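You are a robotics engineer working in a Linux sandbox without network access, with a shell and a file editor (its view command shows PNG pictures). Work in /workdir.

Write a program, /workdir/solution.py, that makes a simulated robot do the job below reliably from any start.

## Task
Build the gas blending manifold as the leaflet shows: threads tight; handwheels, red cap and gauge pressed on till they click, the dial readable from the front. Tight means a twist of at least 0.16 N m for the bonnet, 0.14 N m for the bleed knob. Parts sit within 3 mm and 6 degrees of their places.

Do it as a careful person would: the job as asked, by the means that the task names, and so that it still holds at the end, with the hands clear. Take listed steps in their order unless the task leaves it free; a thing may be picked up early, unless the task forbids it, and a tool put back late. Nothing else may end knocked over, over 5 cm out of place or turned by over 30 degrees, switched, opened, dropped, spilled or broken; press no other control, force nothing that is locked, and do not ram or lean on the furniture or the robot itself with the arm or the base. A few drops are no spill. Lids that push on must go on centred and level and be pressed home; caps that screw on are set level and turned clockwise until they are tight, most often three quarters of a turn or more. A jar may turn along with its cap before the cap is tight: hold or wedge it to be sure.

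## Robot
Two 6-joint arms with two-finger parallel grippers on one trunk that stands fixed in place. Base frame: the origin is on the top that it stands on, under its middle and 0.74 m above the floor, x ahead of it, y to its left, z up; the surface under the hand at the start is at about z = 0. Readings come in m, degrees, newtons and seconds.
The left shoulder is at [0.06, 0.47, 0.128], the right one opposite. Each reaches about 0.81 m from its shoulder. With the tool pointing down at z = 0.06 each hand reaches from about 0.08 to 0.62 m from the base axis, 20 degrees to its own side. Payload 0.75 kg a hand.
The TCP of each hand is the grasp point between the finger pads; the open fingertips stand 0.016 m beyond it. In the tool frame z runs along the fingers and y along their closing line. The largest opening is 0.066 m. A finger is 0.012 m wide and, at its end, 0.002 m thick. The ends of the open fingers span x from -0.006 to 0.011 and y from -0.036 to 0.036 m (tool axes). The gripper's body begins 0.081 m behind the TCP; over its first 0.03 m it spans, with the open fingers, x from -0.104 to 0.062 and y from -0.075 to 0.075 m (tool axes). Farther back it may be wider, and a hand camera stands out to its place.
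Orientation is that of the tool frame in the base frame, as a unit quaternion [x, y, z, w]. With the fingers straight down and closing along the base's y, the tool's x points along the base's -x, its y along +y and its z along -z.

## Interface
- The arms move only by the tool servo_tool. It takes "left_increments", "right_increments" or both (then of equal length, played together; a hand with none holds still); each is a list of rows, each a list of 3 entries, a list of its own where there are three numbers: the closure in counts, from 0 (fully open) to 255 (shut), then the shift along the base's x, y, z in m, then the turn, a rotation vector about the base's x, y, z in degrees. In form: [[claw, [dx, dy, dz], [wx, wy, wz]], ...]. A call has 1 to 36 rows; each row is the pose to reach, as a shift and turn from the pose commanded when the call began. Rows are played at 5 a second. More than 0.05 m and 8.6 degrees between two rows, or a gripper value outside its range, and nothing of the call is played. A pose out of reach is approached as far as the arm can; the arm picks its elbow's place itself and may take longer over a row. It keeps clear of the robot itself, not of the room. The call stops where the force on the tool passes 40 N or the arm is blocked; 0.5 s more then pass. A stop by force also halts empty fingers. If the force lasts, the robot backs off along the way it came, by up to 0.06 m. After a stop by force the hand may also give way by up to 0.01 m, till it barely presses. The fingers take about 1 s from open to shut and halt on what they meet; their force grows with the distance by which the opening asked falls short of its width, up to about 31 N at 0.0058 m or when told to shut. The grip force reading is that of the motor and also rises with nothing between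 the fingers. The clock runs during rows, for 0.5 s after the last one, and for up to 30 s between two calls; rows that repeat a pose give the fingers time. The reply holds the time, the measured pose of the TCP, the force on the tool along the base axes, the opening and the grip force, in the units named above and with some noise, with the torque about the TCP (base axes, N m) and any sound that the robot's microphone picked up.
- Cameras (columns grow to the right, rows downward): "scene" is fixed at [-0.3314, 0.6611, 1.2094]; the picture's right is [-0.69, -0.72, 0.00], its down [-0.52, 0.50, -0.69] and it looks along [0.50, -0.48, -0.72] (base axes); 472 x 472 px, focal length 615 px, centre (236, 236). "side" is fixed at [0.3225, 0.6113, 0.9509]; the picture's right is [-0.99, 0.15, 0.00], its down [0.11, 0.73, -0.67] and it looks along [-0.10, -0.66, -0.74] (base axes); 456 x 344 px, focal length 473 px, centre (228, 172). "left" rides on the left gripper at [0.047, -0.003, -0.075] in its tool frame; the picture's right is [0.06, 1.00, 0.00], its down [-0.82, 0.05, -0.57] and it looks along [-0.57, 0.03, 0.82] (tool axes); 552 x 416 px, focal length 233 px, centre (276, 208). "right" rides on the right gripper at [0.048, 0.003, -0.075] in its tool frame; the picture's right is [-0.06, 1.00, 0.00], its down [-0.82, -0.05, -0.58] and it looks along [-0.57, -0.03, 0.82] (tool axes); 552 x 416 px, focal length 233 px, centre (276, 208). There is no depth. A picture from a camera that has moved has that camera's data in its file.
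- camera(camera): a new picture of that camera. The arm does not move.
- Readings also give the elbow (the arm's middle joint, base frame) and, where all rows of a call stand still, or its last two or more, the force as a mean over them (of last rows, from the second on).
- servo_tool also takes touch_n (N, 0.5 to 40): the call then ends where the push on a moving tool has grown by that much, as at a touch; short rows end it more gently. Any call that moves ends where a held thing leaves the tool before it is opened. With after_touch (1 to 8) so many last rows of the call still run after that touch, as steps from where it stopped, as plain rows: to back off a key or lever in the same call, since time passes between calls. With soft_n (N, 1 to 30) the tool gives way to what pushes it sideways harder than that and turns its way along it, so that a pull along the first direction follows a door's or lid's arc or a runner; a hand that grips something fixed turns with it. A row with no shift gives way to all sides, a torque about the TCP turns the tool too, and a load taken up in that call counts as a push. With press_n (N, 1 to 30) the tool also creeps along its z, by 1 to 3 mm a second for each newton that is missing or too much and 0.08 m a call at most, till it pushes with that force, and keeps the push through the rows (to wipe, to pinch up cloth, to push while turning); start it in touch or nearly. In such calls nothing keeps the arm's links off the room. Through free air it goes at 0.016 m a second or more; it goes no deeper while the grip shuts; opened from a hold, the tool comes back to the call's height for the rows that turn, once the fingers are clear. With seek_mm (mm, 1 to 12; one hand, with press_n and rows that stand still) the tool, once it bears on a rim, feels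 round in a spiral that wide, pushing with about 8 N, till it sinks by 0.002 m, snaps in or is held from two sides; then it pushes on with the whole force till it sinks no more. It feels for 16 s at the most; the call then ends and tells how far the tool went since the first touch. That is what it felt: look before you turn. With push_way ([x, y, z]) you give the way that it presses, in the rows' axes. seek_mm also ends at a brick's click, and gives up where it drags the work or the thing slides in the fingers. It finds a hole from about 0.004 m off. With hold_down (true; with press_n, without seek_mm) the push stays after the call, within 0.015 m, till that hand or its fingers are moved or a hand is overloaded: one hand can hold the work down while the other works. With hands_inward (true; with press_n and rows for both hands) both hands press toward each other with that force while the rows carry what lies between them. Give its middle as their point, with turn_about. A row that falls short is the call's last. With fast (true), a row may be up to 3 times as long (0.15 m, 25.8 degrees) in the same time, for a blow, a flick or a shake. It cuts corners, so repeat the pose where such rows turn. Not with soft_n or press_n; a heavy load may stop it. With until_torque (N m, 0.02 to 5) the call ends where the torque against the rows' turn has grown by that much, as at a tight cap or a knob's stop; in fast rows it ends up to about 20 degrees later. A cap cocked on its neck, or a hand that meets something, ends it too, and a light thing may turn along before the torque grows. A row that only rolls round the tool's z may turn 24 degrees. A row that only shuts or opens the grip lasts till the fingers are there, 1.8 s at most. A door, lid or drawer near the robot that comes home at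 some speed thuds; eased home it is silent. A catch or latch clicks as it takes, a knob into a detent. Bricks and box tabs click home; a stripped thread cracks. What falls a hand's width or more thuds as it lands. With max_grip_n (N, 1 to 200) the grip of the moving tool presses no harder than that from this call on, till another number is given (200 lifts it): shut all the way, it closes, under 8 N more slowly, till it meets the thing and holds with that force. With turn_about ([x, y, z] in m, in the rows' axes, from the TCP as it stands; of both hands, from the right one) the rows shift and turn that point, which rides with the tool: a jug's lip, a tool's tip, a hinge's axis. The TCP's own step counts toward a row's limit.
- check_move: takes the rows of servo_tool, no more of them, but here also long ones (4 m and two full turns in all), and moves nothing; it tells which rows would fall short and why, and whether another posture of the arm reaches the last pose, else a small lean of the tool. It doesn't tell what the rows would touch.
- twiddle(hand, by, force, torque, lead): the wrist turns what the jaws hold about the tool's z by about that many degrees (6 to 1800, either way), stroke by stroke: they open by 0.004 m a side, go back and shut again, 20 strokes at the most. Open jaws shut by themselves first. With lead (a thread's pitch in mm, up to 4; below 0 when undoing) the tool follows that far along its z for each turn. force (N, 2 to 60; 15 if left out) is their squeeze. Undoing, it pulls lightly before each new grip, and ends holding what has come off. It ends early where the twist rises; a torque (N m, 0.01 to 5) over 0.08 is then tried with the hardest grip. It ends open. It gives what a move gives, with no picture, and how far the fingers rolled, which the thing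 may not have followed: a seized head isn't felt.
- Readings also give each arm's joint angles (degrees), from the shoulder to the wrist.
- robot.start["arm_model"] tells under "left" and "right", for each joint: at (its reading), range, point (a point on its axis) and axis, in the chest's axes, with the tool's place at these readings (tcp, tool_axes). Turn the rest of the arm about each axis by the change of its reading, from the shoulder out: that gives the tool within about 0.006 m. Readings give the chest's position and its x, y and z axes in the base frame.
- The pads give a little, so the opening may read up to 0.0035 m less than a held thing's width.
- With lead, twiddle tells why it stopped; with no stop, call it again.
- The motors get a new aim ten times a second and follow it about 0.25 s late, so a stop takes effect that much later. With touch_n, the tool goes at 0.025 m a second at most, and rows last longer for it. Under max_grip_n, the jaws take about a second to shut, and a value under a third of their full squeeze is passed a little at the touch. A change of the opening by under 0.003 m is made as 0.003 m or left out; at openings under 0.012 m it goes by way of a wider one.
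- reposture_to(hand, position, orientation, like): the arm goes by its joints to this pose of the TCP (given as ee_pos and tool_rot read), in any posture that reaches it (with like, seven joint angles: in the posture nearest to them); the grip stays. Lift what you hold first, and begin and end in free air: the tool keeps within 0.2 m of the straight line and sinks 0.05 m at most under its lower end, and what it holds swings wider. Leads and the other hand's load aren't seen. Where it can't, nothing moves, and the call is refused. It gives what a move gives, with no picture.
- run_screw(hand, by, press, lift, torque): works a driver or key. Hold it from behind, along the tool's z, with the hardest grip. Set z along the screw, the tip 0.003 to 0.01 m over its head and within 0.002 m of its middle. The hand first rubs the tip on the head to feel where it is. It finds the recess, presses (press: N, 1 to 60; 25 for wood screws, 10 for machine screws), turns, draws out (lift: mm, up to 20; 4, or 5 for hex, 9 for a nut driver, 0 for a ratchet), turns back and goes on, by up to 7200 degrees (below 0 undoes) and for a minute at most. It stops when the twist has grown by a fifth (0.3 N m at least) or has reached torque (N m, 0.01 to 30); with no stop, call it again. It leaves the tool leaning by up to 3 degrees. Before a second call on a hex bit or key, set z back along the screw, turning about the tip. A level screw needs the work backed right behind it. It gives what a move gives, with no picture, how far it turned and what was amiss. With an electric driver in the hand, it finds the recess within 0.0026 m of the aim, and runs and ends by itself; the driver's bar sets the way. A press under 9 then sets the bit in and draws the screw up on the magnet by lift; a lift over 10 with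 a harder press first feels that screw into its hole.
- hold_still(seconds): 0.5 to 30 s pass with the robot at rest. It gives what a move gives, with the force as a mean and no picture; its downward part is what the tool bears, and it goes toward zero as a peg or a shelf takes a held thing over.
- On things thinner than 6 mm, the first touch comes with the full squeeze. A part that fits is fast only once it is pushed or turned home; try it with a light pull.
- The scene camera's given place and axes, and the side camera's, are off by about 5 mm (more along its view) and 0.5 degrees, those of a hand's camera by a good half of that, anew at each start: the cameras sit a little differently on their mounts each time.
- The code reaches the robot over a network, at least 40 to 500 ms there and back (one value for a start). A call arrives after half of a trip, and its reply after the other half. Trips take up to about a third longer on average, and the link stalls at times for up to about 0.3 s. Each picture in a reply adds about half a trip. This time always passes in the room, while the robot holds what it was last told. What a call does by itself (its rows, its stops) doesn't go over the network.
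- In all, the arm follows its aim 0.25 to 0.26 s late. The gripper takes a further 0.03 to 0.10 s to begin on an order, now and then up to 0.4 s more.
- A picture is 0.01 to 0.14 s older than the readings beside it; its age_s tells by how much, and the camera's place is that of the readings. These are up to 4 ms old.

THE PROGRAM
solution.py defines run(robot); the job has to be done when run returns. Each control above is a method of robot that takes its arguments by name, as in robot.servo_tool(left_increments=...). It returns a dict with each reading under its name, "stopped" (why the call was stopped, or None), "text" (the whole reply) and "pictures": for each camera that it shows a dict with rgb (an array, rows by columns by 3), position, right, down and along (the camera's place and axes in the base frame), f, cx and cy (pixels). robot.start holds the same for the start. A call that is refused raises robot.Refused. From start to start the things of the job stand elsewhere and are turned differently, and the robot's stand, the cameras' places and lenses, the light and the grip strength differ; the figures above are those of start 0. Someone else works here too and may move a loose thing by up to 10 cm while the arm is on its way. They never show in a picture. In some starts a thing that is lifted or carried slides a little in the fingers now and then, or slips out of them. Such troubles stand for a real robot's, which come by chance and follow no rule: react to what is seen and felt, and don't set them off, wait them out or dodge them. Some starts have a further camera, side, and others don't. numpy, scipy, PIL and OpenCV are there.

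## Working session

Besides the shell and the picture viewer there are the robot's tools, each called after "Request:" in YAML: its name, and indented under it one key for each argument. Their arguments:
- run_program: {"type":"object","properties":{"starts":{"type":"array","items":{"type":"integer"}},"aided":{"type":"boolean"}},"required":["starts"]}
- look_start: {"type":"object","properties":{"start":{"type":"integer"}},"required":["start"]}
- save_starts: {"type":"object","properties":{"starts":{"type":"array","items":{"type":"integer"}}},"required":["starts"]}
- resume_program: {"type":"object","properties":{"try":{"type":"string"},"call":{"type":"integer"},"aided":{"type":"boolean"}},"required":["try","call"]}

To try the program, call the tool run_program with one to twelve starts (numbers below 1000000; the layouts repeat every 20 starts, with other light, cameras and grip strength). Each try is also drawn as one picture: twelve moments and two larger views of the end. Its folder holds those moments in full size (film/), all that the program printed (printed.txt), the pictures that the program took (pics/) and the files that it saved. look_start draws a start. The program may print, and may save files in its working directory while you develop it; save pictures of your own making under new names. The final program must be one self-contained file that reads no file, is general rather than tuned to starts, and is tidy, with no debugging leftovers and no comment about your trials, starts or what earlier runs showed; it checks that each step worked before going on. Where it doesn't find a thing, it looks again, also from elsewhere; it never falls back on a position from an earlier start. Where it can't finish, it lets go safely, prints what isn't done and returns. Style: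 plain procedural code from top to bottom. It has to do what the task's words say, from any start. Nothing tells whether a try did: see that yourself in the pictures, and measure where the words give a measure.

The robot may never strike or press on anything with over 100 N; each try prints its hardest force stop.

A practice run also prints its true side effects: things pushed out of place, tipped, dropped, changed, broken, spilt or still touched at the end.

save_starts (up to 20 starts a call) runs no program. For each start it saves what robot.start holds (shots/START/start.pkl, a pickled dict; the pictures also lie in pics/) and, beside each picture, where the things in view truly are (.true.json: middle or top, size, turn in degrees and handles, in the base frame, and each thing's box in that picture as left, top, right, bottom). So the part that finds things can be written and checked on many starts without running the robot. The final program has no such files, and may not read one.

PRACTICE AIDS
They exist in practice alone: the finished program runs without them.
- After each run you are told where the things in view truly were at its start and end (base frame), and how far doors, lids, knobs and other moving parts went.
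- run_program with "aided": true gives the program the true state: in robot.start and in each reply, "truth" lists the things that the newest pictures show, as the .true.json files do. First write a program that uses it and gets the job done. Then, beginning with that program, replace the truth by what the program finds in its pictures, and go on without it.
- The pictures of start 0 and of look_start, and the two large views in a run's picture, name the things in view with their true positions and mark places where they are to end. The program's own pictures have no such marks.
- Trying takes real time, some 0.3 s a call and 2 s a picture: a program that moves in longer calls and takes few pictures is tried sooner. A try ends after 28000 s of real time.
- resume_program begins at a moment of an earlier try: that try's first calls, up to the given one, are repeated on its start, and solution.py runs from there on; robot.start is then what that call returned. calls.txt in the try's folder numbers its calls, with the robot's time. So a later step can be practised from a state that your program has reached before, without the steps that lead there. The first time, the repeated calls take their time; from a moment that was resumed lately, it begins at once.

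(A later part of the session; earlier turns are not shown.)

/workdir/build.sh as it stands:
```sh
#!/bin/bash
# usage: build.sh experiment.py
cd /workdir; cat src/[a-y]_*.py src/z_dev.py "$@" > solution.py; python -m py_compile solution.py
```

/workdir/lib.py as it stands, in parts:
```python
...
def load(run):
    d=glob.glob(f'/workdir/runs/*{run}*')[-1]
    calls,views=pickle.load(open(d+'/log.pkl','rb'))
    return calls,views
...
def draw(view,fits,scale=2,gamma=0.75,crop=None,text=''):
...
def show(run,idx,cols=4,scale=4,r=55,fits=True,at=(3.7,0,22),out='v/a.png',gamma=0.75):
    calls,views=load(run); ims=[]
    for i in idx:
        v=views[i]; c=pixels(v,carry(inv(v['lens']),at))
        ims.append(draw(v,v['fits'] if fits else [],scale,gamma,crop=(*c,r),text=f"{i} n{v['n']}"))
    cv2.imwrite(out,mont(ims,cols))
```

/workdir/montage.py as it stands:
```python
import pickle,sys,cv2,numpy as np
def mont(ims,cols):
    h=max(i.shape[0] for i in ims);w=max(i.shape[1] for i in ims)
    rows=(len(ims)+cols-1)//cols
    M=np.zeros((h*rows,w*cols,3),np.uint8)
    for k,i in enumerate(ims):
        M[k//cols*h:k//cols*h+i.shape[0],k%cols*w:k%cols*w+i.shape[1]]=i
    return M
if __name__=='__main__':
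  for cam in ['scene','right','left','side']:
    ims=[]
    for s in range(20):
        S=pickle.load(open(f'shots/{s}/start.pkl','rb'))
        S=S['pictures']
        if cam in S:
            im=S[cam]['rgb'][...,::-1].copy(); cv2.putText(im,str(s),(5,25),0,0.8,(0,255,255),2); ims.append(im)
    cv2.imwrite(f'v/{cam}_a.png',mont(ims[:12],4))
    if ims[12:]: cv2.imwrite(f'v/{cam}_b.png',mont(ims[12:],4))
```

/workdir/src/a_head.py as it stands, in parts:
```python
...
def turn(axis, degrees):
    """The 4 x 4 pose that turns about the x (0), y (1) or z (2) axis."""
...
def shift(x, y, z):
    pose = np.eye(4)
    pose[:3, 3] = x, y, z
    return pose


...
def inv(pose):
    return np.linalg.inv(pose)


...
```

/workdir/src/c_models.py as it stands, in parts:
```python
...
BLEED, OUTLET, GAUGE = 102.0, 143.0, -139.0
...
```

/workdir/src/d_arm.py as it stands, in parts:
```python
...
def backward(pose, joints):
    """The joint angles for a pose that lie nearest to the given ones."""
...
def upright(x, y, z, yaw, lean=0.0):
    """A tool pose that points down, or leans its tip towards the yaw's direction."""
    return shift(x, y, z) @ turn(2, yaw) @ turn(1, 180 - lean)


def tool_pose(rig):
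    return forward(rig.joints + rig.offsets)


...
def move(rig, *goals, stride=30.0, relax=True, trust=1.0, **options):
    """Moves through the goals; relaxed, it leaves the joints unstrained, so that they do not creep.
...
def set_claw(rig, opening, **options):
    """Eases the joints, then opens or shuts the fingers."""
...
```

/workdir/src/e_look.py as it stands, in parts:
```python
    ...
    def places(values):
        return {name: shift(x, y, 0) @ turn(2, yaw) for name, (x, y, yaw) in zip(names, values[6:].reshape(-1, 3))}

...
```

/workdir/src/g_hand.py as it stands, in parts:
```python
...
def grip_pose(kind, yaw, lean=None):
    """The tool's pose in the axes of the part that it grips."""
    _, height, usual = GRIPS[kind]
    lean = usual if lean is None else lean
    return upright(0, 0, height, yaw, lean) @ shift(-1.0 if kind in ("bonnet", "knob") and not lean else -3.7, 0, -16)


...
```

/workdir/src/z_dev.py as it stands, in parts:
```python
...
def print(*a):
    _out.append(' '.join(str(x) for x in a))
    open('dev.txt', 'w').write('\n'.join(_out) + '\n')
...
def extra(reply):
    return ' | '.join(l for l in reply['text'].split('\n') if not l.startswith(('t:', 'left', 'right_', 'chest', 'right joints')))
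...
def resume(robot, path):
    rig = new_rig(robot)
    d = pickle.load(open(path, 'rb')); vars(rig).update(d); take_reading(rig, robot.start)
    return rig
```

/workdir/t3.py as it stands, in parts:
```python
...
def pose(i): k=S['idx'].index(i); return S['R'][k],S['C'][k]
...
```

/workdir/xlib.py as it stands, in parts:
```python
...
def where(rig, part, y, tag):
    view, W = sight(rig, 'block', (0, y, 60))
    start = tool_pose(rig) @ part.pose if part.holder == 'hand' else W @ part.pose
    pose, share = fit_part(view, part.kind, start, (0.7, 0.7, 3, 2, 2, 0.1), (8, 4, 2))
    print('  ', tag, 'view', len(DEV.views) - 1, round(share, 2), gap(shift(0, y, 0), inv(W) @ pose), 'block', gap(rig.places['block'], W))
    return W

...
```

```bash
cd /workdir && cat $(ls -d runs/* | tail -1)/dev.txt
```

```text
checkpoint survey call 12
pick knob view 6 share 0.77 off [-0.21 -0.3   0.01 -0.06  0.05 -0.  ] mat [-0.27  0.44 -0.96  0.29 -0.13  0.12]
[21] t=40.2 closed pos [407.22  82.02  42.41] F [0.22, -0.19, -0.45] M [-0.03, 0.07, -0.02] w 23.2 30.4 
   gripped view 8 share 0.59 off [ 0.24 -0.76  0.06 -0.84  1.22  0.  ]
   in hand vs nominal [ 0.67  0.15 -3.44  0.75  1.98 -0.09]
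[23] t=44.1 lifted pos [408.87  85.37 148.56] F [4.9, 7.6, -2.1] M [-0.12, -0.04, -0.03] w 23.2 29.8 right hand out of reach, approached as far as the arm can: row 12 (row 12: the arm is stretched; short by 0.012 m and 0.0 degrees)
   refit view 10 0.62 [-0.31  0.42  0.88  0.21 -0.15 -0.  ] tilt [ 0.09 -0.16  0.13]
   down [-0.6  -0.73 57.59] [-3.0, -5.3, 1.5] 
   down [-0.11  0.45 55.39] [0.0, 1.6, 3.8] 
   down [-0.3   0.81 54.41] [1.6, 0.8, 5.5] 
   down [-0.24  0.81 54.41] [-3.4, -1.0, 10.5] 
   set view 11 0.61 [-0.45 -0.09 55.15  0.72 -0.88 30.07] block [-2.16 -0.07  0.59 -0.14  0.06 -0.15]
   released view 12 0.62 [-0.18 -0.21 54.2  -0.59 -0.22  0.  ] block [-2.18 -0.03  0.81 -0.2   0.62  0.21]
   upright view 13 0.88 [ 0.16  0.07 54.58  0.47 -0.93  0.  ] block [-0.07 -0.32  0.66 -0.17 -0.29  0.12]
   low view 14 0.86 [-0.15 -0.42 55.03  0.17  0.18  0.  ] block [-0.09 -0.68  0.83 -0.27 -0.44  0.21]
   back [-1.06  0.61 53.3 ]
   shut [-0.75  0.8  53.5 ] 23.0
turned 89.9 [-0.56  0.87 53.58] [-0.8, -2.1, 0.5] [0.31, -0.15, 0.03] 
   back [ 0.42 -0.96 54.15]
   shut [ 0.66 -0.81 54.36] 23.2
turned 180.2 [-2.54 -0.73 53.92] [-5.2, -5.5, 0.3] [0.17, -0.12, 0.08] 
   back [-0.42  0.39 53.79]
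   shut [-0.47  0.23 53.88] 23.2
turned 270.2 [-1.38  0.17 53.65] [-2.1, -2.8, 0.3] [0.24, -0.04, 0.06] 
   back [ 0.88  0.15 52.88]
   shut [ 0.08 -0.15 53.08] 23.2
turned 360.0 [-1.91 -0.29 52.77] [-0.2, 0.0, 0.2] [0.05, 0.03, 0.08] 
   back [-0.46  0.99 54.21]
   shut [-0.97  0.54 54.08] 23.2
turned 449.1 [-1.88  0.6  53.89] [2.8, 2.8, 2.3] [-0.05, 0.22, 0.04] 
   back [ 0.01 -0.53 51.95]
   shut [ 0.   -0.73 52.05] 23.2
turned 539.3 [-3.02 -0.91 51.94] [-1.0, -1.0, -0.2] [0.3, 0.16, 0.01] 
   back [-1.22 -0.31 52.89]
   shut [-0.85  0.08 53.01] 23.2
turned 629.4 [-2.39  0.05 52.67] [-1.5, -2.1, 0.6] [0.12, -0.04, 0.09] 
   back [-0.04  0.56 53.01]
   shut [-0.49  0.12 53.2 ] 23.2
turned 719.0 [-2.47  0.06 52.89] [-3.4, -3.8, -0.4] [0.18, -0.09, 0.03] 
   back [ 0.92 -0.08 50.77]
   shut [ 0.39 -1.02 51.14] 23.2
turned 808.3 [-3.54 -1.14 50.65] [-3.3, -2.5, 1.2] [0.19, 0.22, 0.02] 
   back [-0.06 -1.19 51.37]
   shut [ 0.18 -0.85 51.48] 23.2
turned 898.6 [-3.41 -1.   51.18] [-2.0, -0.1, 3.5] [-0.09, 0.19, 0.06] 
   back [ 0.09  0.65 51.58]
   shut [-0.6  -0.34 51.26] 23.2
turned 987.5 [-2.91 -0.27 51.26] [0.6, 0.7, 1.0] [0.02, 0.13, 0.09] 
   back [ 0.18  0.77 50.49]
   shut [-0.61 -0.01 50.37] 23.2
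turned 1076.7 [-2.41 -0.12 50.08] [0.8, 1.4, 0.9] [-0.01, 0.17, 0.05] 
   back [-0.21 -1.35 51.17]
   shut [ 0.2  -1.07 51.37] 23.2
turned 1167.0 [-3.55 -1.18 51.17] [-3.1, -3.5, 1.3] [0.17, 0.09, 0.02] 
   back [-0.62  0.07 49.79]
   shut [-0.73 -0.13 49.99] 23.2
turned 1256.5 [-2.82 -0.1  49.78] [-3.2, -4.2, -0.3] [0.26, -0.03, 0.06] 
   back [ 0.61  0.35 50.16]
   shut [-0.66 -0.45 50.54] 23.2
turned 1346.4 [-3.17 -0.69 50.04] [-1.0, -1.0, 1.3] [0.29, 0.14, 0.01] 
   back [ 0.48 -0.65 49.68]
   shut [ 0.03 -0.81 49.78] 23.2
turned 1436.8 [-3.34 -0.95 49.56] [-2.7, -2.3, 1.7] [0.07, 0.12, 0.07] 
   back [-0.32  1.48 50.2 ]
   shut [-1.16  0.53 49.98] 23.2
turned 1526.2 [-1.89  0.6  49.69] [0.7, 2.4, 2.2] [0.06, 0.11, 0.06] 
   back [-0.64 -1.12 47.98]
   shut [-0.18 -0.77 48.17] 23.2
turned 1616.2 [-3.28 -0.63 47.57] [-2.7, -2.2, 0.0] [0.06, 0.02, 0.1] 
   back [ 0.53 -0.49 49.07]
   shut [ 0.17 -0.75 49.58] 23.2
turned 1706.0 [-3.71 -1.1  48.88] [-5.5, -4.9, 0.1] [0.26, -0.08, 0.08] 
   back [ 0.01  0.43 48.88]
   shut [-0.47 -0.46 48.66] 23.2
   tight view 15 0.77 [ 0.11 -0.   51.39  0.66  0.2   0.  ] block [-1.24 -0.47 -0.76  0.2  -0.37  0.24]
checkpoint knob call 125
pick cap view 16 share 0.7 off [ 0.06  0.04 -0.    0.04 -0.04  0.  ] mat [-0.75  0.44 -0.15  0.05 -0.17 -0.09]
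[134] t=299.5 closed pos [406.58  11.63  32.86] F [-4.74, -5.71, -0.12] M [0.12, -0.13, 0.03] w 12.6 30.4 
Traceback (most recent call last):
  File "solution.py", line 708, in run
    main(Logged(robot))
    ~~~~^^^^^^^^^^^^^^^
  File "solution.py", line 816, in main
    pick(rig, part, yaw)
    ~~~~^^^^^^^^^^^^^^^^
  File "solution.py", line 731, in pick
    view, W = sight(rig, name, part.pose[:3, 3])
              ~~~~~^^^^^^^^^^^^^^^^^^^^^^^^^^^^^
  File "solution.py", line 660, in sight
    raise Trouble(f"the {name} is not where it was")
<run_path>.Trouble: the valve mat is not where it was
```

```bash
cd /workdir && python - <<'E'
exec(open('/workdir/lib.py').read())
calls,views=load('018_start4')
show('018_start4',[8,10,11,12,13,14,15,17],scale=3,r=70,at=(0,0,35),out='v/b.png')
cv2.imwrite('v/a.png',np.vstack([cv2.imread('v/b.png')[:,:1656],mont([draw(views[i],views[i]['fits'][:1],1) for i in (8,17,18)],3)]))
for i in (7,8,16,17,18): print(i,[(round(f['share'],2),round(f['length'])) for f in views[i]['fits']])
E
```

```text
7 [(np.float64(0.67), 228)]
8 [(np.float64(0.57), 199), (np.float64(0.59), 61)]
16 [(np.float64(0.67), 241), (np.float64(0.7), 69)]
17 [(np.float64(0.63), 181)]
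18 [(np.float64(0.45), 109), (np.float64(0.47), 108)]
```

View /workdir/v/a.png

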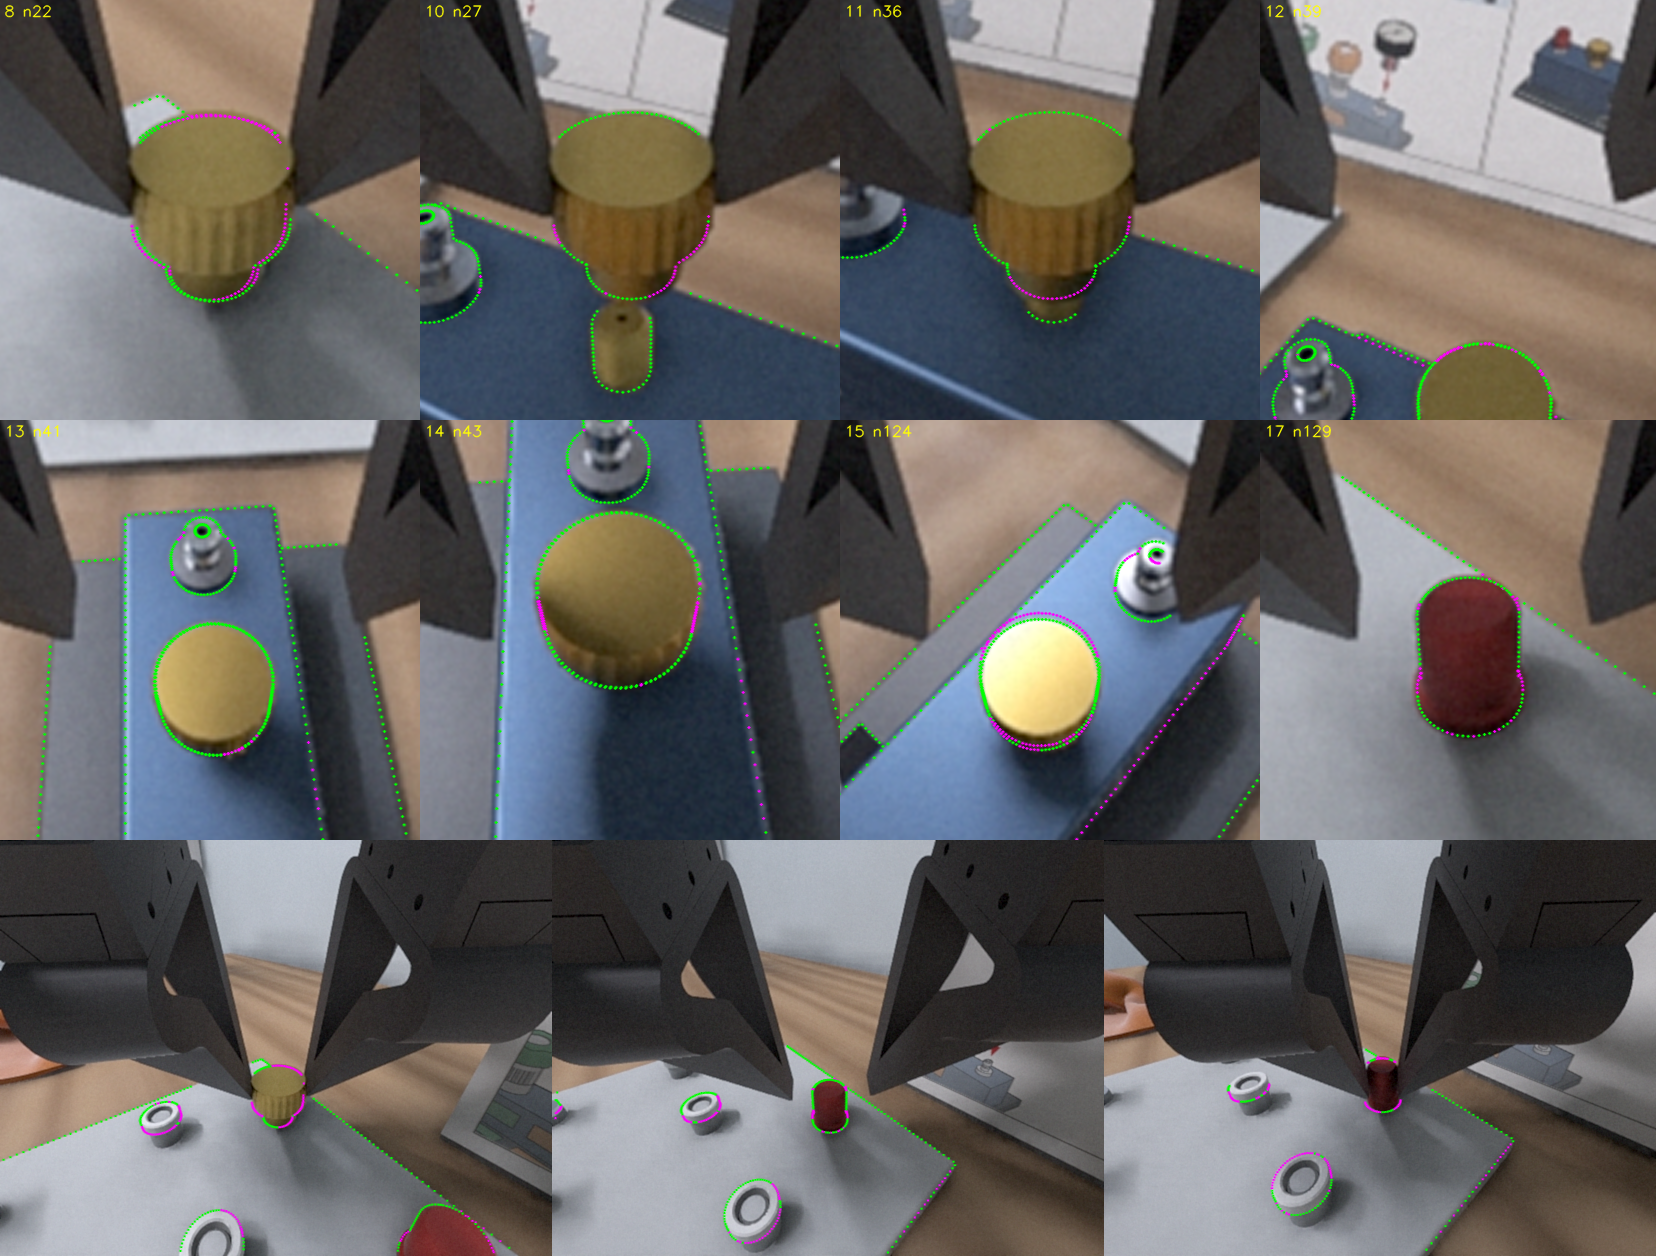

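```bash
cd /workdir && cat >> xlib.py <<'E'

def truth(rig, word):
    r = rig.robot.camera(camera='right')
    return [{k: v for k, v in t.items() if k not in ('box', 'size')} for t in r.get('truth', []) if word in str(t)]
E
cat > x8.py <<'E'
def main(robot):
    rig = resume(robot, '/workdir/runs/018_start4/cp_knob.pkl')
    part = next(p for p in rig.parts if p.kind == 'knob'); y = BLEED; z = 51.4; part.pose[2, 3] = z
    B = rig.places['block']
    move(rig, B @ shift(0, y, z + 50) @ grip_pose('knob', 90, 0)); W = where(rig, part, y, 'upright')
    print(truth(rig, 'knob'))
    move(rig, W @ shift(0, y, z + 6) @ grip_pose('knob', 90, 0), stride=15); W = where(rig, part, y, 'low')
    P = lambda: (inv(W) @ tool_pose(rig) @ inv(grip_pose(part.kind, 0, 0)))[:3, 3] - [0, y, 0]
    for k in range(8):
        move(rig, W @ shift(0, y, z - 1) @ grip_pose('knob', 170, 0), fast=True)
        set_claw(rig, 0); print('shut', P(), rig.opening, truth(rig, 'knob'))
        for j in range(3):
            r = move(rig, shift(0, 0, -0.7) @ tool_pose(rig) @ turn(2, 70), relax=False, trust=0, until_torque=0.15)
            print('  turned', rig.joints[5], P(), r['right_contact_force'], r['right_moment'], extra(r), truth(rig, 'knob'))
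            if r['stopped']: return
        set_claw(rig, 38); z -= 0.4
        move(rig, W @ shift(0, y, z - 1) @ grip_pose('knob', 70, 0), fast=True)
E
./build.sh xlib.py x8.py
```

```text
(no output)
```

Request:
resume_program:
  try: "018_start4"
  call: 125
  aided: true

```text
start 4: the program ran to its end; ended at 341 s after 32 calls; force stops 0; side effects: blend bleed is still touched; picture: runs/019_start4/film.png
truly, at the start (base frame, m): manifold block middle [0.342, -0.249, 0.033], turned -89.0 degrees; valve seat middle [0.248, 0.1, 0.017], turned -90.0 degrees; valve stem middle [0.306, 0.1, 0.024], turned -90.0 degrees; stem packing middle [0.366, 0.1, 0.02], turned -90.0 degrees; valve seat middle [0.248, 0.045, 0.017], turned -90.0 degrees; valve stem middle [0.306, 0.045, 0.024], turned -90.0 degrees; stem packing middle [0.366, 0.045, 0.02], turned -90.0 degrees; valve seat middle [0.248, -0.01, 0.017], turned -90.0 degrees; valve stem middle [0.306, -0.01, 0.024], turned -90.0 degrees; stem packing middle [0.366, -0.01, 0.02], turned -90.0 degrees; bonnet middle [0.248, -0.473, 0.025], turned -90.0 degrees; black handwheel middle [0.312, -0.535, 0.018], turned -90.0 degrees; bonnet middle [0.248, -0.535, 0.025], turned -90.0 degrees; green handwheel middle [0.312, -0.597, 0.018], turned -90.0 degrees; bonnet middle [0.248, -0.597, 0.025], turned -90.0 degrees; orange handwheel middle [0.312, -0.473, 0.018], turned -90.0 degrees
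truly, at the end (base frame, m): manifold block middle [0.341, -0.25, 0.033], turned -89.0 degrees; valve seat middle [0.248, 0.1, 0.017], turned -90.0 degrees; valve stem middle [0.306, 0.1, 0.024], turned -90.0 degrees; stem packing middle [0.366, 0.1, 0.02], turned -90.0 degrees; valve seat middle [0.248, 0.045, 0.017], turned -90.0 degrees; valve stem middle [0.306, 0.045, 0.024], turned -90.0 degrees; stem packing middle [0.366, 0.045, 0.02], turned -90.0 degrees; valve seat middle [0.248, -0.01, 0.017], turned -90.0 degrees; valve stem middle [0.306, -0.01, 0.024], turned -90.0 degrees; bonnet middle [0.248, -0.473, 0.025], turned -90.0 degrees; black handwheel middle [0.312, -0.535, 0.018], turned -90.0 degrees; bonnet middle [0.248, -0.535, 0.025], turned -90.0 degrees; green handwheel middle [0.312, -0.597, 0.018], turned -90.0 degrees; bonnet middle [0.248, -0.597, 0.025], turned -90.0 degrees; orange handwheel middle [0.312, -0.473, 0.018], turned -90.0 degrees; bleed knob middle [0.338, -0.148, 0.058], turned -121.0 degrees
manded pose is now the measured one [{'name': 'bleed knob', 'centre': [0.338, -0.148, 0.058], 'yaw': -121.0, 'tilt': 0, 'foot_top_z': [0.047, 0.069]}] real time 524
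```

```bash
cd /workdir && cat $(ls -d runs/* | tail -1)/dev.txt | cut -c1-400
```

```text
   upright view 0 0.81 [ 0.09  0.28 49.94  1.   -0.83  0.  ] block [-1.22 -0.54 -0.54  0.13 -0.21  0.4 ]
[]
   low view 1 0.88 [-0.24 -0.31 50.26  0.19 -0.49  0.  ] block [-0.95 -0.54 -0.98  0.2  -0.18  0.59]
shut [-0.29  1.13 48.36] 23.2 []
  turned -50.47570661483456 [-0.42  0.84 48.17] [-0.3, -1.8, 0.4] [0.22, -0.05, 0.07]  [{'name': 'bleed knob', 'centre': [0.339, -0.148, 0.06], 'yaw': -88.0, 'tilt': 0, 'foot_top_z': [0.049, 0.07]}]
  turned 19.61476090571431 [-0.71  0.95 47.93] [-1.6, -1.4, -1.2] [0.3, -0.13, 0.05]  [{'name': 'bleed knob', 'centre': [0.339, -0.148, 0.059], 'yaw': -158.0, 'tilt': 0, 'foot_top_z': [0.048, 0.07]}]
  turned 89.42326858793612 [-0.53  1.2  47.89] [-4.1, -3.9, 0.0] [0.25, -0.2, 0.06]  [{'name': 'bleed knob', 'centre': [0.339, -0.148, 0.059], 'yaw': 132.0, 'tilt': 0, 'foot_top_z': [0.048, 0.07]}]
shut [-2.43  1.74 51.34] 23.2 []
  turned -50.57560027878163 [-1.31  3.11 51.11] [2.3, 0.7, -0.1] [0.17, -0.14, 0.02]  [{'name': 'bleed knob', 'centre': [0.338, -0.148, 0.059], 'yaw': 64.0, 'tilt': 0, 'foot_top_z': [0.048, 0.07]}]
  turned 19.053951414060617 [ 0.77  1.97 50.74] [0.7, -0.5, -0.8] [0.19, -0.27, 0.08]  [{'name': 'bleed knob', 'centre': [0.338, -0.148, 0.059], 'yaw': -6.0, 'tilt': 0, 'foot_top_z': [0.048, 0.069]}]
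  turned 88.16520941302679 [ 0.2  -0.33 50.9 ] [-3.9, -6.3, -0.2] [0.22, -0.26, 0.08]  [{'name': 'bleed knob', 'centre': [0.338, -0.148, 0.058], 'yaw': -75.0, 'tilt': 0, 'foot_top_z': [0.047, 0.069]}]
shut [ 0.28  0.84 48.99] 23.2 []
  turned -75.71490969649105 [-0.25 -0.04 48.89] [-1.6, -0.8, -0.2] [0.12, -0.12, -0.22] stopped in row 8 (right hand): the torque grew by the amount asked; the commanded pose is now the measured one [{'name': 'bleed knob', 'centre': [0.338, -0.148, 0.058], 'yaw': -121.0, 'tilt': 0, 'foot_top_z': [0.047, 0.069]}]
```

```bash
cd /workdir
python - <<'E'
exec(open('/workdir/lib.py').read())
import json
S=pickle.load(open('shots/0/start.pkl','rb'))
print([ (j['range']) for j in S['arm_model']['right']['joints']] if 'joints' in S['arm_model']['right'] else S['arm_model']['right'])
names=set()
for s in range(20):
    T={}
    for f in glob.glob(f'shots/{s}/**/*.true.json',recursive=True):
        d=json.load(open(f))
        for t in (d if isinstance(d,list) else d.get('things',[])):
            T[t['name']]=t; names.add(t['name'])
    print(s,[(n,t.get('centre'),t.get('yaw'),t.get('size')) for n,t in T.items() if 'leaflet' in n or 'block' in n])
print(names)
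for r in (240,280,320,420):
    for lean in 25,30,35:
        print(r,lean,[backward(upright(60+r,-470,z,0,lean)@shift(-3.7,0,-16),np.array([0,-10,130,0,40,0.]))[[1,2,4]] for z in (62,140)])
E
```

```text
{'at': [36.03, -11.34, 0.0, 80.24, -0.05, 111.91, 35.85], 'range': [[-175.0, 175.0], [-104.0, 70.0], [0.0, 0.0], [2.0, 178.0], [-175.0, 175.0], [-105.0, 126.0], [-175.0, 175.0]], 'point': [[0.06, -0.47, -0.048], [0.06, -0.47, 0.0], [0.06, -0.47, 0.0], [0.0595, -0.4704, 0.3059], [0.2104, -0.3606, 0.3779], [0.2859, -0.3057, 0.4139], [0.2847, -0.3067, 0.3092]], 'axis': [[0.0, 0.0, 1.0], [-0.5882, 0.8087, 0.0], [0.0, 0.0, 0.0], [-0.5882, 0.8087, 0.0], [0.7545, 0.5487, 0.3601], [-0.5879, 0.8089, -0.0008], [-0.0109, -0.0089, -0.9999]], 'slides': [False, False, False, False, False, False, False], 'tcp': [0.2838, -0.3075, 0.2142], 'tool_axes': [[-0.9999, -0.0019, 0.0101], [-0.002, 1.0, -0.0089], [-0.0101, -0.0089, -0.9999]]}
0 [('manifold block', [0.324, -0.256, 0.033], -90.0, [0.336, 0.096, 0.065])]
1 [('manifold block', [0.302, -0.249, 0.033], -86.0, [0.336, 0.096, 0.065])]
2 [('manifold block', [0.294, -0.24, 0.033], -94.0, [0.336, 0.096, 0.065])]
3 [('manifold block', [0.316, -0.244, 0.033], -77.0, [0.336, 0.096, 0.065])]
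4 [('manifold block', [0.342, -0.249, 0.033], -89.0, [0.336, 0.096, 0.065])]
5 [('manifold block', [0.323, -0.24, 0.033], -90.0, [0.336, 0.096, 0.065])]
6 [('manifold block', [0.326, -0.249, 0.033], -89.0, [0.336, 0.096, 0.065])]
7 [('manifold block', [0.323, -0.242, 0.033], -97.0, [0.336, 0.096, 0.065])]
8 [('manifold block', [0.32, -0.238, 0.033], -102.0, [0.336, 0.096, 0.065])]
9 [('manifold block', [0.323, -0.247, 0.033], -85.0, [0.336, 0.096, 0.065])]
10 [('manifold block', [0.338, -0.253, 0.033], -94.0, [0.336, 0.096, 0.065])]
11 [('manifold block', [0.296, -0.241, 0.033], -86.0, [0.336, 0.096, 0.065])]
12 [('manifold block', [0.343, -0.242, 0.033], -84.0, [0.336, 0.096, 0.065])]
13 [('manifold block', [0.329, -0.243, 0.033], -96.0, [0.336, 0.096, 0.065])]
14 [('manifold block', [0.327, -0.241, 0.033], -85.0, [0.336, 0.096, 0.065])]
15 [('manifold block', [0.306, -0.238, 0.033], -92.0, [0.336, 0.096, 0.065])]
16 [('manifold block', [0.307, -0.252, 0.033], -92.0, [0.336, 0.096, 0.065])]
17 [('manifold block', [0.301, -0.249, 0.033], -90.0, [0.336, 0.096, 0.065])]
18 [('manifold block', [0.304, -0.241, 0.033], -104.0, [0.336, 0.096, 0.065])]
19 [('manifold block', [0.318, -0.239, 0.033], -80.0, [0.336, 0.096, 0.065])]
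{'valve seat', 'bleed knob', 'valve stem', 'manifold block', 'bonnet', 'green handwheel', 'orange handwheel', 'black handwheel', 'stem packing'}
240 25 [array([-31.14, 152.62,  33.52]), array([-38.84, 140.8 ,  53.04])]
240 30 [array([-34.23, 156.25,  27.98]), array([-42.52, 144.24,  48.28])]
240 35 [array([-37.06, 159.9 ,  22.16]), array([-46.14, 147.73,  43.41])]
280 25 [array([-21.72, 146.18,  30.53]), array([-29.75, 135.43,  49.31])]
280 30 [array([-24.16, 149.98,  24.18]), array([-32.97, 139.15,  43.81])]
280 35 [array([-26.23, 153.76,  17.47]), array([-36.03, 142.9 ,  38.13])]
320 25 [array([-13.54, 139.13,  29.41]), array([-21.37, 129.25,  47.12])]
320 30 [array([-15.62, 143.06,  22.56]), array([-24.25, 133.21,  41.04])]
320 35 [array([-17.29, 146.93,  15.35]), array([-26.92, 137.16,  34.76])]
420 25 [array([  4.01, 119.12,  31.87]), array([ -2.49, 110.59,  46.9 ])]
420 30 [array([  2.18, 123.45,  24.36]), array([ -5.01, 115.17,  39.84])]
420 35 [array([  0.77, 127.63,  16.61]), array([ -7.23, 119.63,  32.6 ])]
```

```bash
cd /workdir && ls && wc -l src/* && cat build.sh && cat src/a_head.py src/b_vis.py
```

```text
__pycache__
blockfit.pkl
blockfit2.pkl
blockfit3.pkl
build.sh
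dev.py
devlib.py
items.pkl
kin.py
lib.py
matfit.pkl
matfit2.pkl
models.py
montage.py
pics
plot.py
runs
sfm.pkl
sfm.py
shots
showlog.py
solution.py
src
start0
t1.py
t10.py
t11.py
t12.py
t13.py
t14.py
t15.py
t16.py
t17.py
t18.py
t19.py
t2.py
t20.py
t3.py
t4.py
t5.py
t6.py
t7.py
t8.py
t9.py
v
x1.py
x2.py
x3.py
x4.py
x5.py
x6.py
x7.py
x8.py
xlib.py
   61 src/a_head.py
  199 src/b_vis.py
   95 src/c_models.py
  122 src/d_arm.py
  110 src/e_look.py
   48 src/f_survey.py
   33 src/g_hand.py
   48 src/z_dev.py
  716 total
#!/bin/bash
# usage: build.sh experiment.py
cd /workdir; cat src/[a-y]_*.py src/z_dev.py "$@" > solution.py; python -m py_compile solution.py
from types import SimpleNamespace

import cv2
import numpy as np
from scipy.optimize import least_squares
from scipy.spatial.transform import Rotation


class Trouble(Exception):
    """A step did not work."""


# ---------------------------------------------------------------- poses

def turn(axis, degrees):
    """The 4 x 4 pose that turns about the x (0), y (1) or z (2) axis."""
    pose = np.eye(4)
    i, j = (axis + 1) % 3, (axis + 2) % 3
    pose[i, i] = pose[j, j] = np.cos(np.radians(degrees))
    pose[j, i] = np.sin(np.radians(degrees))
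    pose[i, j] = -pose[j, i]
    return pose


def shift(x, y, z):
    pose = np.eye(4)
    pose[:3, 3] = x, y, z
    return pose


def nudge(step):
    """The pose for a shift (mm) and a rotation vector (degrees)."""
    pose = shift(*step[:3])
    pose[:3, :3] = Rotation.from_rotvec(step[3:], degrees=True).as_matrix()
    return pose


def gap(a, b):
    """The shift and the rotation vector that lead from pose a to pose b."""
    spin = Rotation.from_matrix(b[:3, :3] @ a[:3, :3].T).as_rotvec(degrees=True)
    return np.r_[b[:3, 3] - a[:3, 3], spin]


def inv(pose):
    return np.linalg.inv(pose)


def carry(pose, points):
    return np.asarray(points, float) @ pose[:3, :3].T + pose[:3, 3]


def unit(v):
    return v / (np.linalg.norm(v, axis=-1, keepdims=True) + 1e-12)


def heading(pose):
    return np.degrees(np.arctan2(pose[1, 0], pose[0, 0]))


def wrap(degrees):
    return (degrees + 180) % 360 - 180


# ---------------------------------------------------------------- shapes and outline fitting

def loft(rings, tint=None, group=None, weight=1.0, spacing=2.0):
    """A convex solid through counter-clockwise rings; a single ring is a flat marking.

    Its edges are sampled, each sample with the two faces that meet there. The tint is the
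    mix of red, green and blue that is higher inside the outline than outside; a tint of
    zeros takes any change of colour, and None makes a solid that only hides others.
    """
    rings = np.array(rings, float)
    ahead = np.roll(rings, -1, axis=1)
    up = unit(np.cross(rings[0] - rings[0].mean(0), ahead[0] - rings[0].mean(0)).sum(0))
    n = rings.shape[1]
    sides = unit(np.cross(ahead[1:] - rings[:-1], rings[1:] - ahead[:-1]))
    faces = np.concatenate([np.tile(-up, (1, n, 1)), sides, np.tile(up, (1, n, 1))])
    start = np.concatenate([rings, rings[:-1]]).reshape(-1, 3)
    end = np.concatenate([ahead, rings[1:]]).reshape(-1, 3)
    one = np.concatenate([faces[:-1], sides]).reshape(-1, 3)
    other = np.concatenate([faces[1:], np.roll(sides, 1, axis=1)]).reshape(-1, 3)
    length = np.linalg.norm(end - start, axis=1)
    count = np.ceil(length / spacing - 0.013).astype(int).clip(1)
    edge = np.repeat(np.arange(len(start)), count)
    along = (np.arange(len(edge)) - np.repeat(np.cumsum(count) - count, count) + 0.5) / count[edge]
    normals = np.vstack([sides.reshape(-1, 3), -up, up])
    corners = rings.reshape(-1, 3)
    middle = corners.mean(0)
    return dict(points=start[edge] + along[:, None] * (end - start)[edge],
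                tangents=unit(end - start)[edge], one=one[edge], other=other[edge],
                weights=weight * (length / count)[edge] / spacing, normals=normals,
                offsets=(corners @ normals.T).max(0), middle=middle, flat=len(rings) == 1,
                radius=np.linalg.norm(corners - middle, axis=1).max(), tint=tint, group=group)


def circle(x, y, z, radius, n=32):
    a = np.arange(n) * 2 * np.pi / n
    return np.c_[x + radius * np.cos(a), y + radius * np.sin(a), np.full(n, z)]


def rectangle(x0, x1, y0, y1, z):
    return [(x0, y0, z), (x1, y0, z), (x1, y1, z), (x0, y1, z)]


def moved(solids, pose, **changes):
    """The solids put at a pose."""
    spin, out = pose[:3, :3].T, []
    for s in solids:
        s = dict(s, points=carry(pose, s["points"]), middle=carry(pose, s["middle"]), **changes)
        for key in ("tangents", "one", "other", "normals"):
            s[key] = s[key] @ spin
        s["offsets"] = s["offsets"] + s["normals"] @ pose[:3, 3]
        out.append(s)
    return out


def pixels(view, points):
    """Where points, given in the camera's axes, lie in the picture."""
    return points[..., :2] / np.maximum(points[..., 2:], 1e-3) * view["f"] + view["centre"]


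def entry_depth(solid, points, margin):
    """How far towards each point (as a share of the way) the line of sight enters the solid."""
    depth = np.full(len(points), np.inf)
    miss = np.linalg.norm(np.cross(unit(points), solid["middle"]), axis=1)
    near = miss < solid["radius"] + 2 * margin
    slope = points[near] @ solid["normals"].T
    cross = (solid["offsets"] + margin) / np.where(np.abs(slope) < 1e-9, 1e-9, slope)
    enter = np.where(slope < 0, cross, 0).max(1)
    leave = np.where(slope < 0, np.inf, cross).min(1)
    depth[near] = np.where(enter < leave, enter, np.inf)
    return depth


def outline(view, solids, pose, screens=(), whole=False):
    """The visible outline samples of solids that stand at a pose in the camera's axes."""
    solids = moved(solids, pose)
    height, width = view["rgb"].shape[:2]
    found = []
    for number, s in enumerate(solids):
        if s["tint"] is None:
            continue
        p = s["points"]
        back, front = (p * s["one"]).sum(1) > 0, (p * s["other"]).sum(1) < 0
        keep = back & front if s["flat"] else back == front
        at = pixels(view, p)
        keep &= (p[:, 2] > 15) & (whole | (at > 3).all(1) & (at < [width - 4, height - 4]).all(1))
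        index = np.flatnonzero(keep)
        across = np.cross(p[index], s["tangents"][index])
        across *= -np.sign(across @ s["middle"])[:, None]
        seen = np.linalg.norm(across, axis=1) / np.linalg.norm(p[index], axis=1)
        found.append(np.c_[p[index], unit(across[:, :2]), np.tile(s["tint"], (len(index), 1)),
                           s["weights"][index] * seen, np.full(len(index), number), index])
    found = np.vstack(found)
    points, owner = found[:, :3], found[:, 9].astype(int)
    outside = points + 0.003 * points[:, 2:] * np.c_[found[:, 3:5], np.zeros(len(found))]
    keep = np.ones(len(found), bool)
    for number, s in enumerate(solids):
        if not s["flat"]:
            kin = np.array([s["group"] is not None and t["group"] == s["group"] for t in solids])
            depth = entry_depth(s, outside, 0.0)
            keep &= (owner == number) | (depth > np.where(kin[owner], 1e3, 0.985))
    for s in screens:
        keep &= entry_depth(s, points, s.get("margin", 1.0)) > 1.0
    found = found[keep]
    return dict(points=found[:, :3], normals=found[:, 3:5], tints=found[:, 5:8],
                weights=found[:, 8], owner=owner[keep], index=found[:, 10].astype(int))


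def edge_profiles(view, line, reach):
    """The strength of the expected edge along each sample's normal, every half pixel."""
    steps = np.arange(-reach - 1, reach + 1.25, 0.5)
    at = pixels(view, line["points"])[:, None] + steps[None, :, None] * line["normals"][:, None]
    colours = cv2.remap(view["smooth"], at.astype(np.float32), None, cv2.INTER_CUBIC,
                        borderMode=cv2.BORDER_REPLICATE)
    change = colours[:, :-4] + colours[:, 1:-3] - colours[:, 3:-1] - colours[:, 4:]
    strength = np.where(line["tints"].any(1)[:, None], (change * line["tints"][:, None]).sum(2),
                        np.linalg.norm(change, axis=2) / 2.5)
    level = 12 + cv2.blur(colours.mean(2), (13, 1))[:, 2:-2]
    peak = np.zeros_like(strength)
    a, b, c = strength[:, :-2], strength[:, 1:-1], strength[:, 2:]
    top = (b > a) & (b >= c) & (b > 0)
    peak[:, 1:-1] = np.where(top, b, 0) / level[:, 1:-1]
    place = np.tile(steps[2:-2], (len(at), 1))
    place[:, 1:-1] += np.where(top, 0.25 * (a - c) / np.minimum(a - 2 * b + c, -1e-6), 0)
    return place, peak


def outline_slopes(view, line, pivot):
    """How each sample moves along its normal when the solids shift or turn about the pivot."""
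    p, n = line["points"], line["normals"]
    pull = np.c_[n, -(n * p[:, :2]).sum(1) / p[:, 2]] * (view["f"] / p[:, 2:])
    return np.c_[pull, np.radians(np.cross(p - pivot, pull))]


def fit_outline(view, solids, pose, spread, reaches, screens=(), pivot=(0, 0, 0)):
    """Moves solids from a guessed pose (in the camera's axes) till their outline lies on edges.

    The spread says how far off the guess may be along and about the solids' own axes, about
    the pivot. The result holds the pose, the share of the outline that was found and its length.
    """
    guess = pose @ shift(*pivot)
    axes = np.kron(np.eye(2), guess[:3, :3])
    prior = axes @ np.diag(1 / np.square(spread, dtype=float)) @ axes.T
    for reach in reaches:
        line = outline(view, solids, pose, screens)
        if len(line["points"]) < 6:
            return dict(pose=pose, share=0.0, length=0.0, line=line, hit=line["weights"] * 0,
                        covariance=np.linalg.inv(prior))
        place, contrast = edge_profiles(view, line, reach)
        strength = contrast ** 2 / (contrast ** 2 + 0.17 ** 2)
        centre = carry(pose, pivot)
        slopes = outline_slopes(view, line, centre)
        off = gap(guess, pose @ shift(*pivot))
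        step, rows = np.zeros(6), np.arange(len(place))
        for width in np.geomspace(reach / 1.5, max(0.6, reach / 8), 8):
            score = strength / (1 + ((place - (slopes @ step)[:, None]) / width) ** 2) ** 2
            best = score.argmax(1)
            hit, target = score[rows, best], place[rows, best]
            weights = hit * line["weights"] / max(width, 1.0) ** 2
            normal = slopes.T @ (slopes * weights[:, None]) + prior
            step = np.linalg.solve(normal, slopes.T @ (weights * target) - prior @ off)
        pose = shift(*centre) @ nudge(step) @ shift(*-centre) @ pose
    length = line["weights"].sum()
    near = 1 / (1 + ((place - (slopes @ step)[:, None]) / 0.8) ** 4)
    hit = (near * contrast ** 2 / (contrast ** 2 + 0.08 ** 2)).max(1)
    return dict(pose=pose, share=hit @ line["weights"] / length, length=length, line=line, hit=hit,
                covariance=np.linalg.inv(normal))


def make_view(picture):
    axes = np.eye(4)
    axes[:3, :3] = Rotation.from_matrix(np.c_[picture["right"], picture["down"], picture["along"]]).as_matrix()
    axes[:3, 3] = 1000 * np.asarray(picture["position"])
    rgb = np.asarray(picture["rgb"])
    return dict(rgb=rgb, smooth=cv2.GaussianBlur(rgb.astype(np.float32), (0, 0), 0.7), read=axes,
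                f=picture["f"], centre=np.array([picture["cx"], picture["cy"]]) - 0.5)


def outline_scores(view, line, moves, blur):
    """The share of an outline that lies near edges after each of many moves (in the camera's axes)."""
    if blur not in view:
        soft = cv2.GaussianBlur(view["smooth"], (0, 0), blur)
        slopes = np.stack(np.gradient(soft, axis=(1, 0)), axis=2)
        view[blur] = slopes * (2.5 * np.hypot(blur, 1) / (12 + soft.mean(2)))[..., None, None]
    height, width = view["rgb"].shape[:2]
    ends = line["points"] + 0.002 * line["points"][:, 2:] * np.c_[line["normals"], 0 * line["weights"]]
    scores = []
    for some in np.array_split(moves, len(moves) * len(ends) // 200000 + 1):
        at, out = (pixels(view, p @ some[:, :3, :3].transpose(0, 2, 1) + some[:, None, :3, 3])
                   for p in (line["points"], ends))
        column, row = np.rint(at).astype(int).transpose(2, 0, 1)
        inside = (column >= 0) & (column < width) & (row >= 0) & (row < height)
        slope = view[blur][row.clip(0, height - 1), column.clip(0, width - 1)]
        change = np.einsum("mpdc,mpd->mpc", slope, unit(at - out))
        strength = np.where(line["tints"].any(1), (change * line["tints"]).sum(2),
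                            np.linalg.norm(change, axis=2) / 2.5)
        scores.append((inside * strength / (np.abs(strength) + 0.2)) @ line["weights"])
    return np.concatenate(scores) / line["weights"].sum()
```

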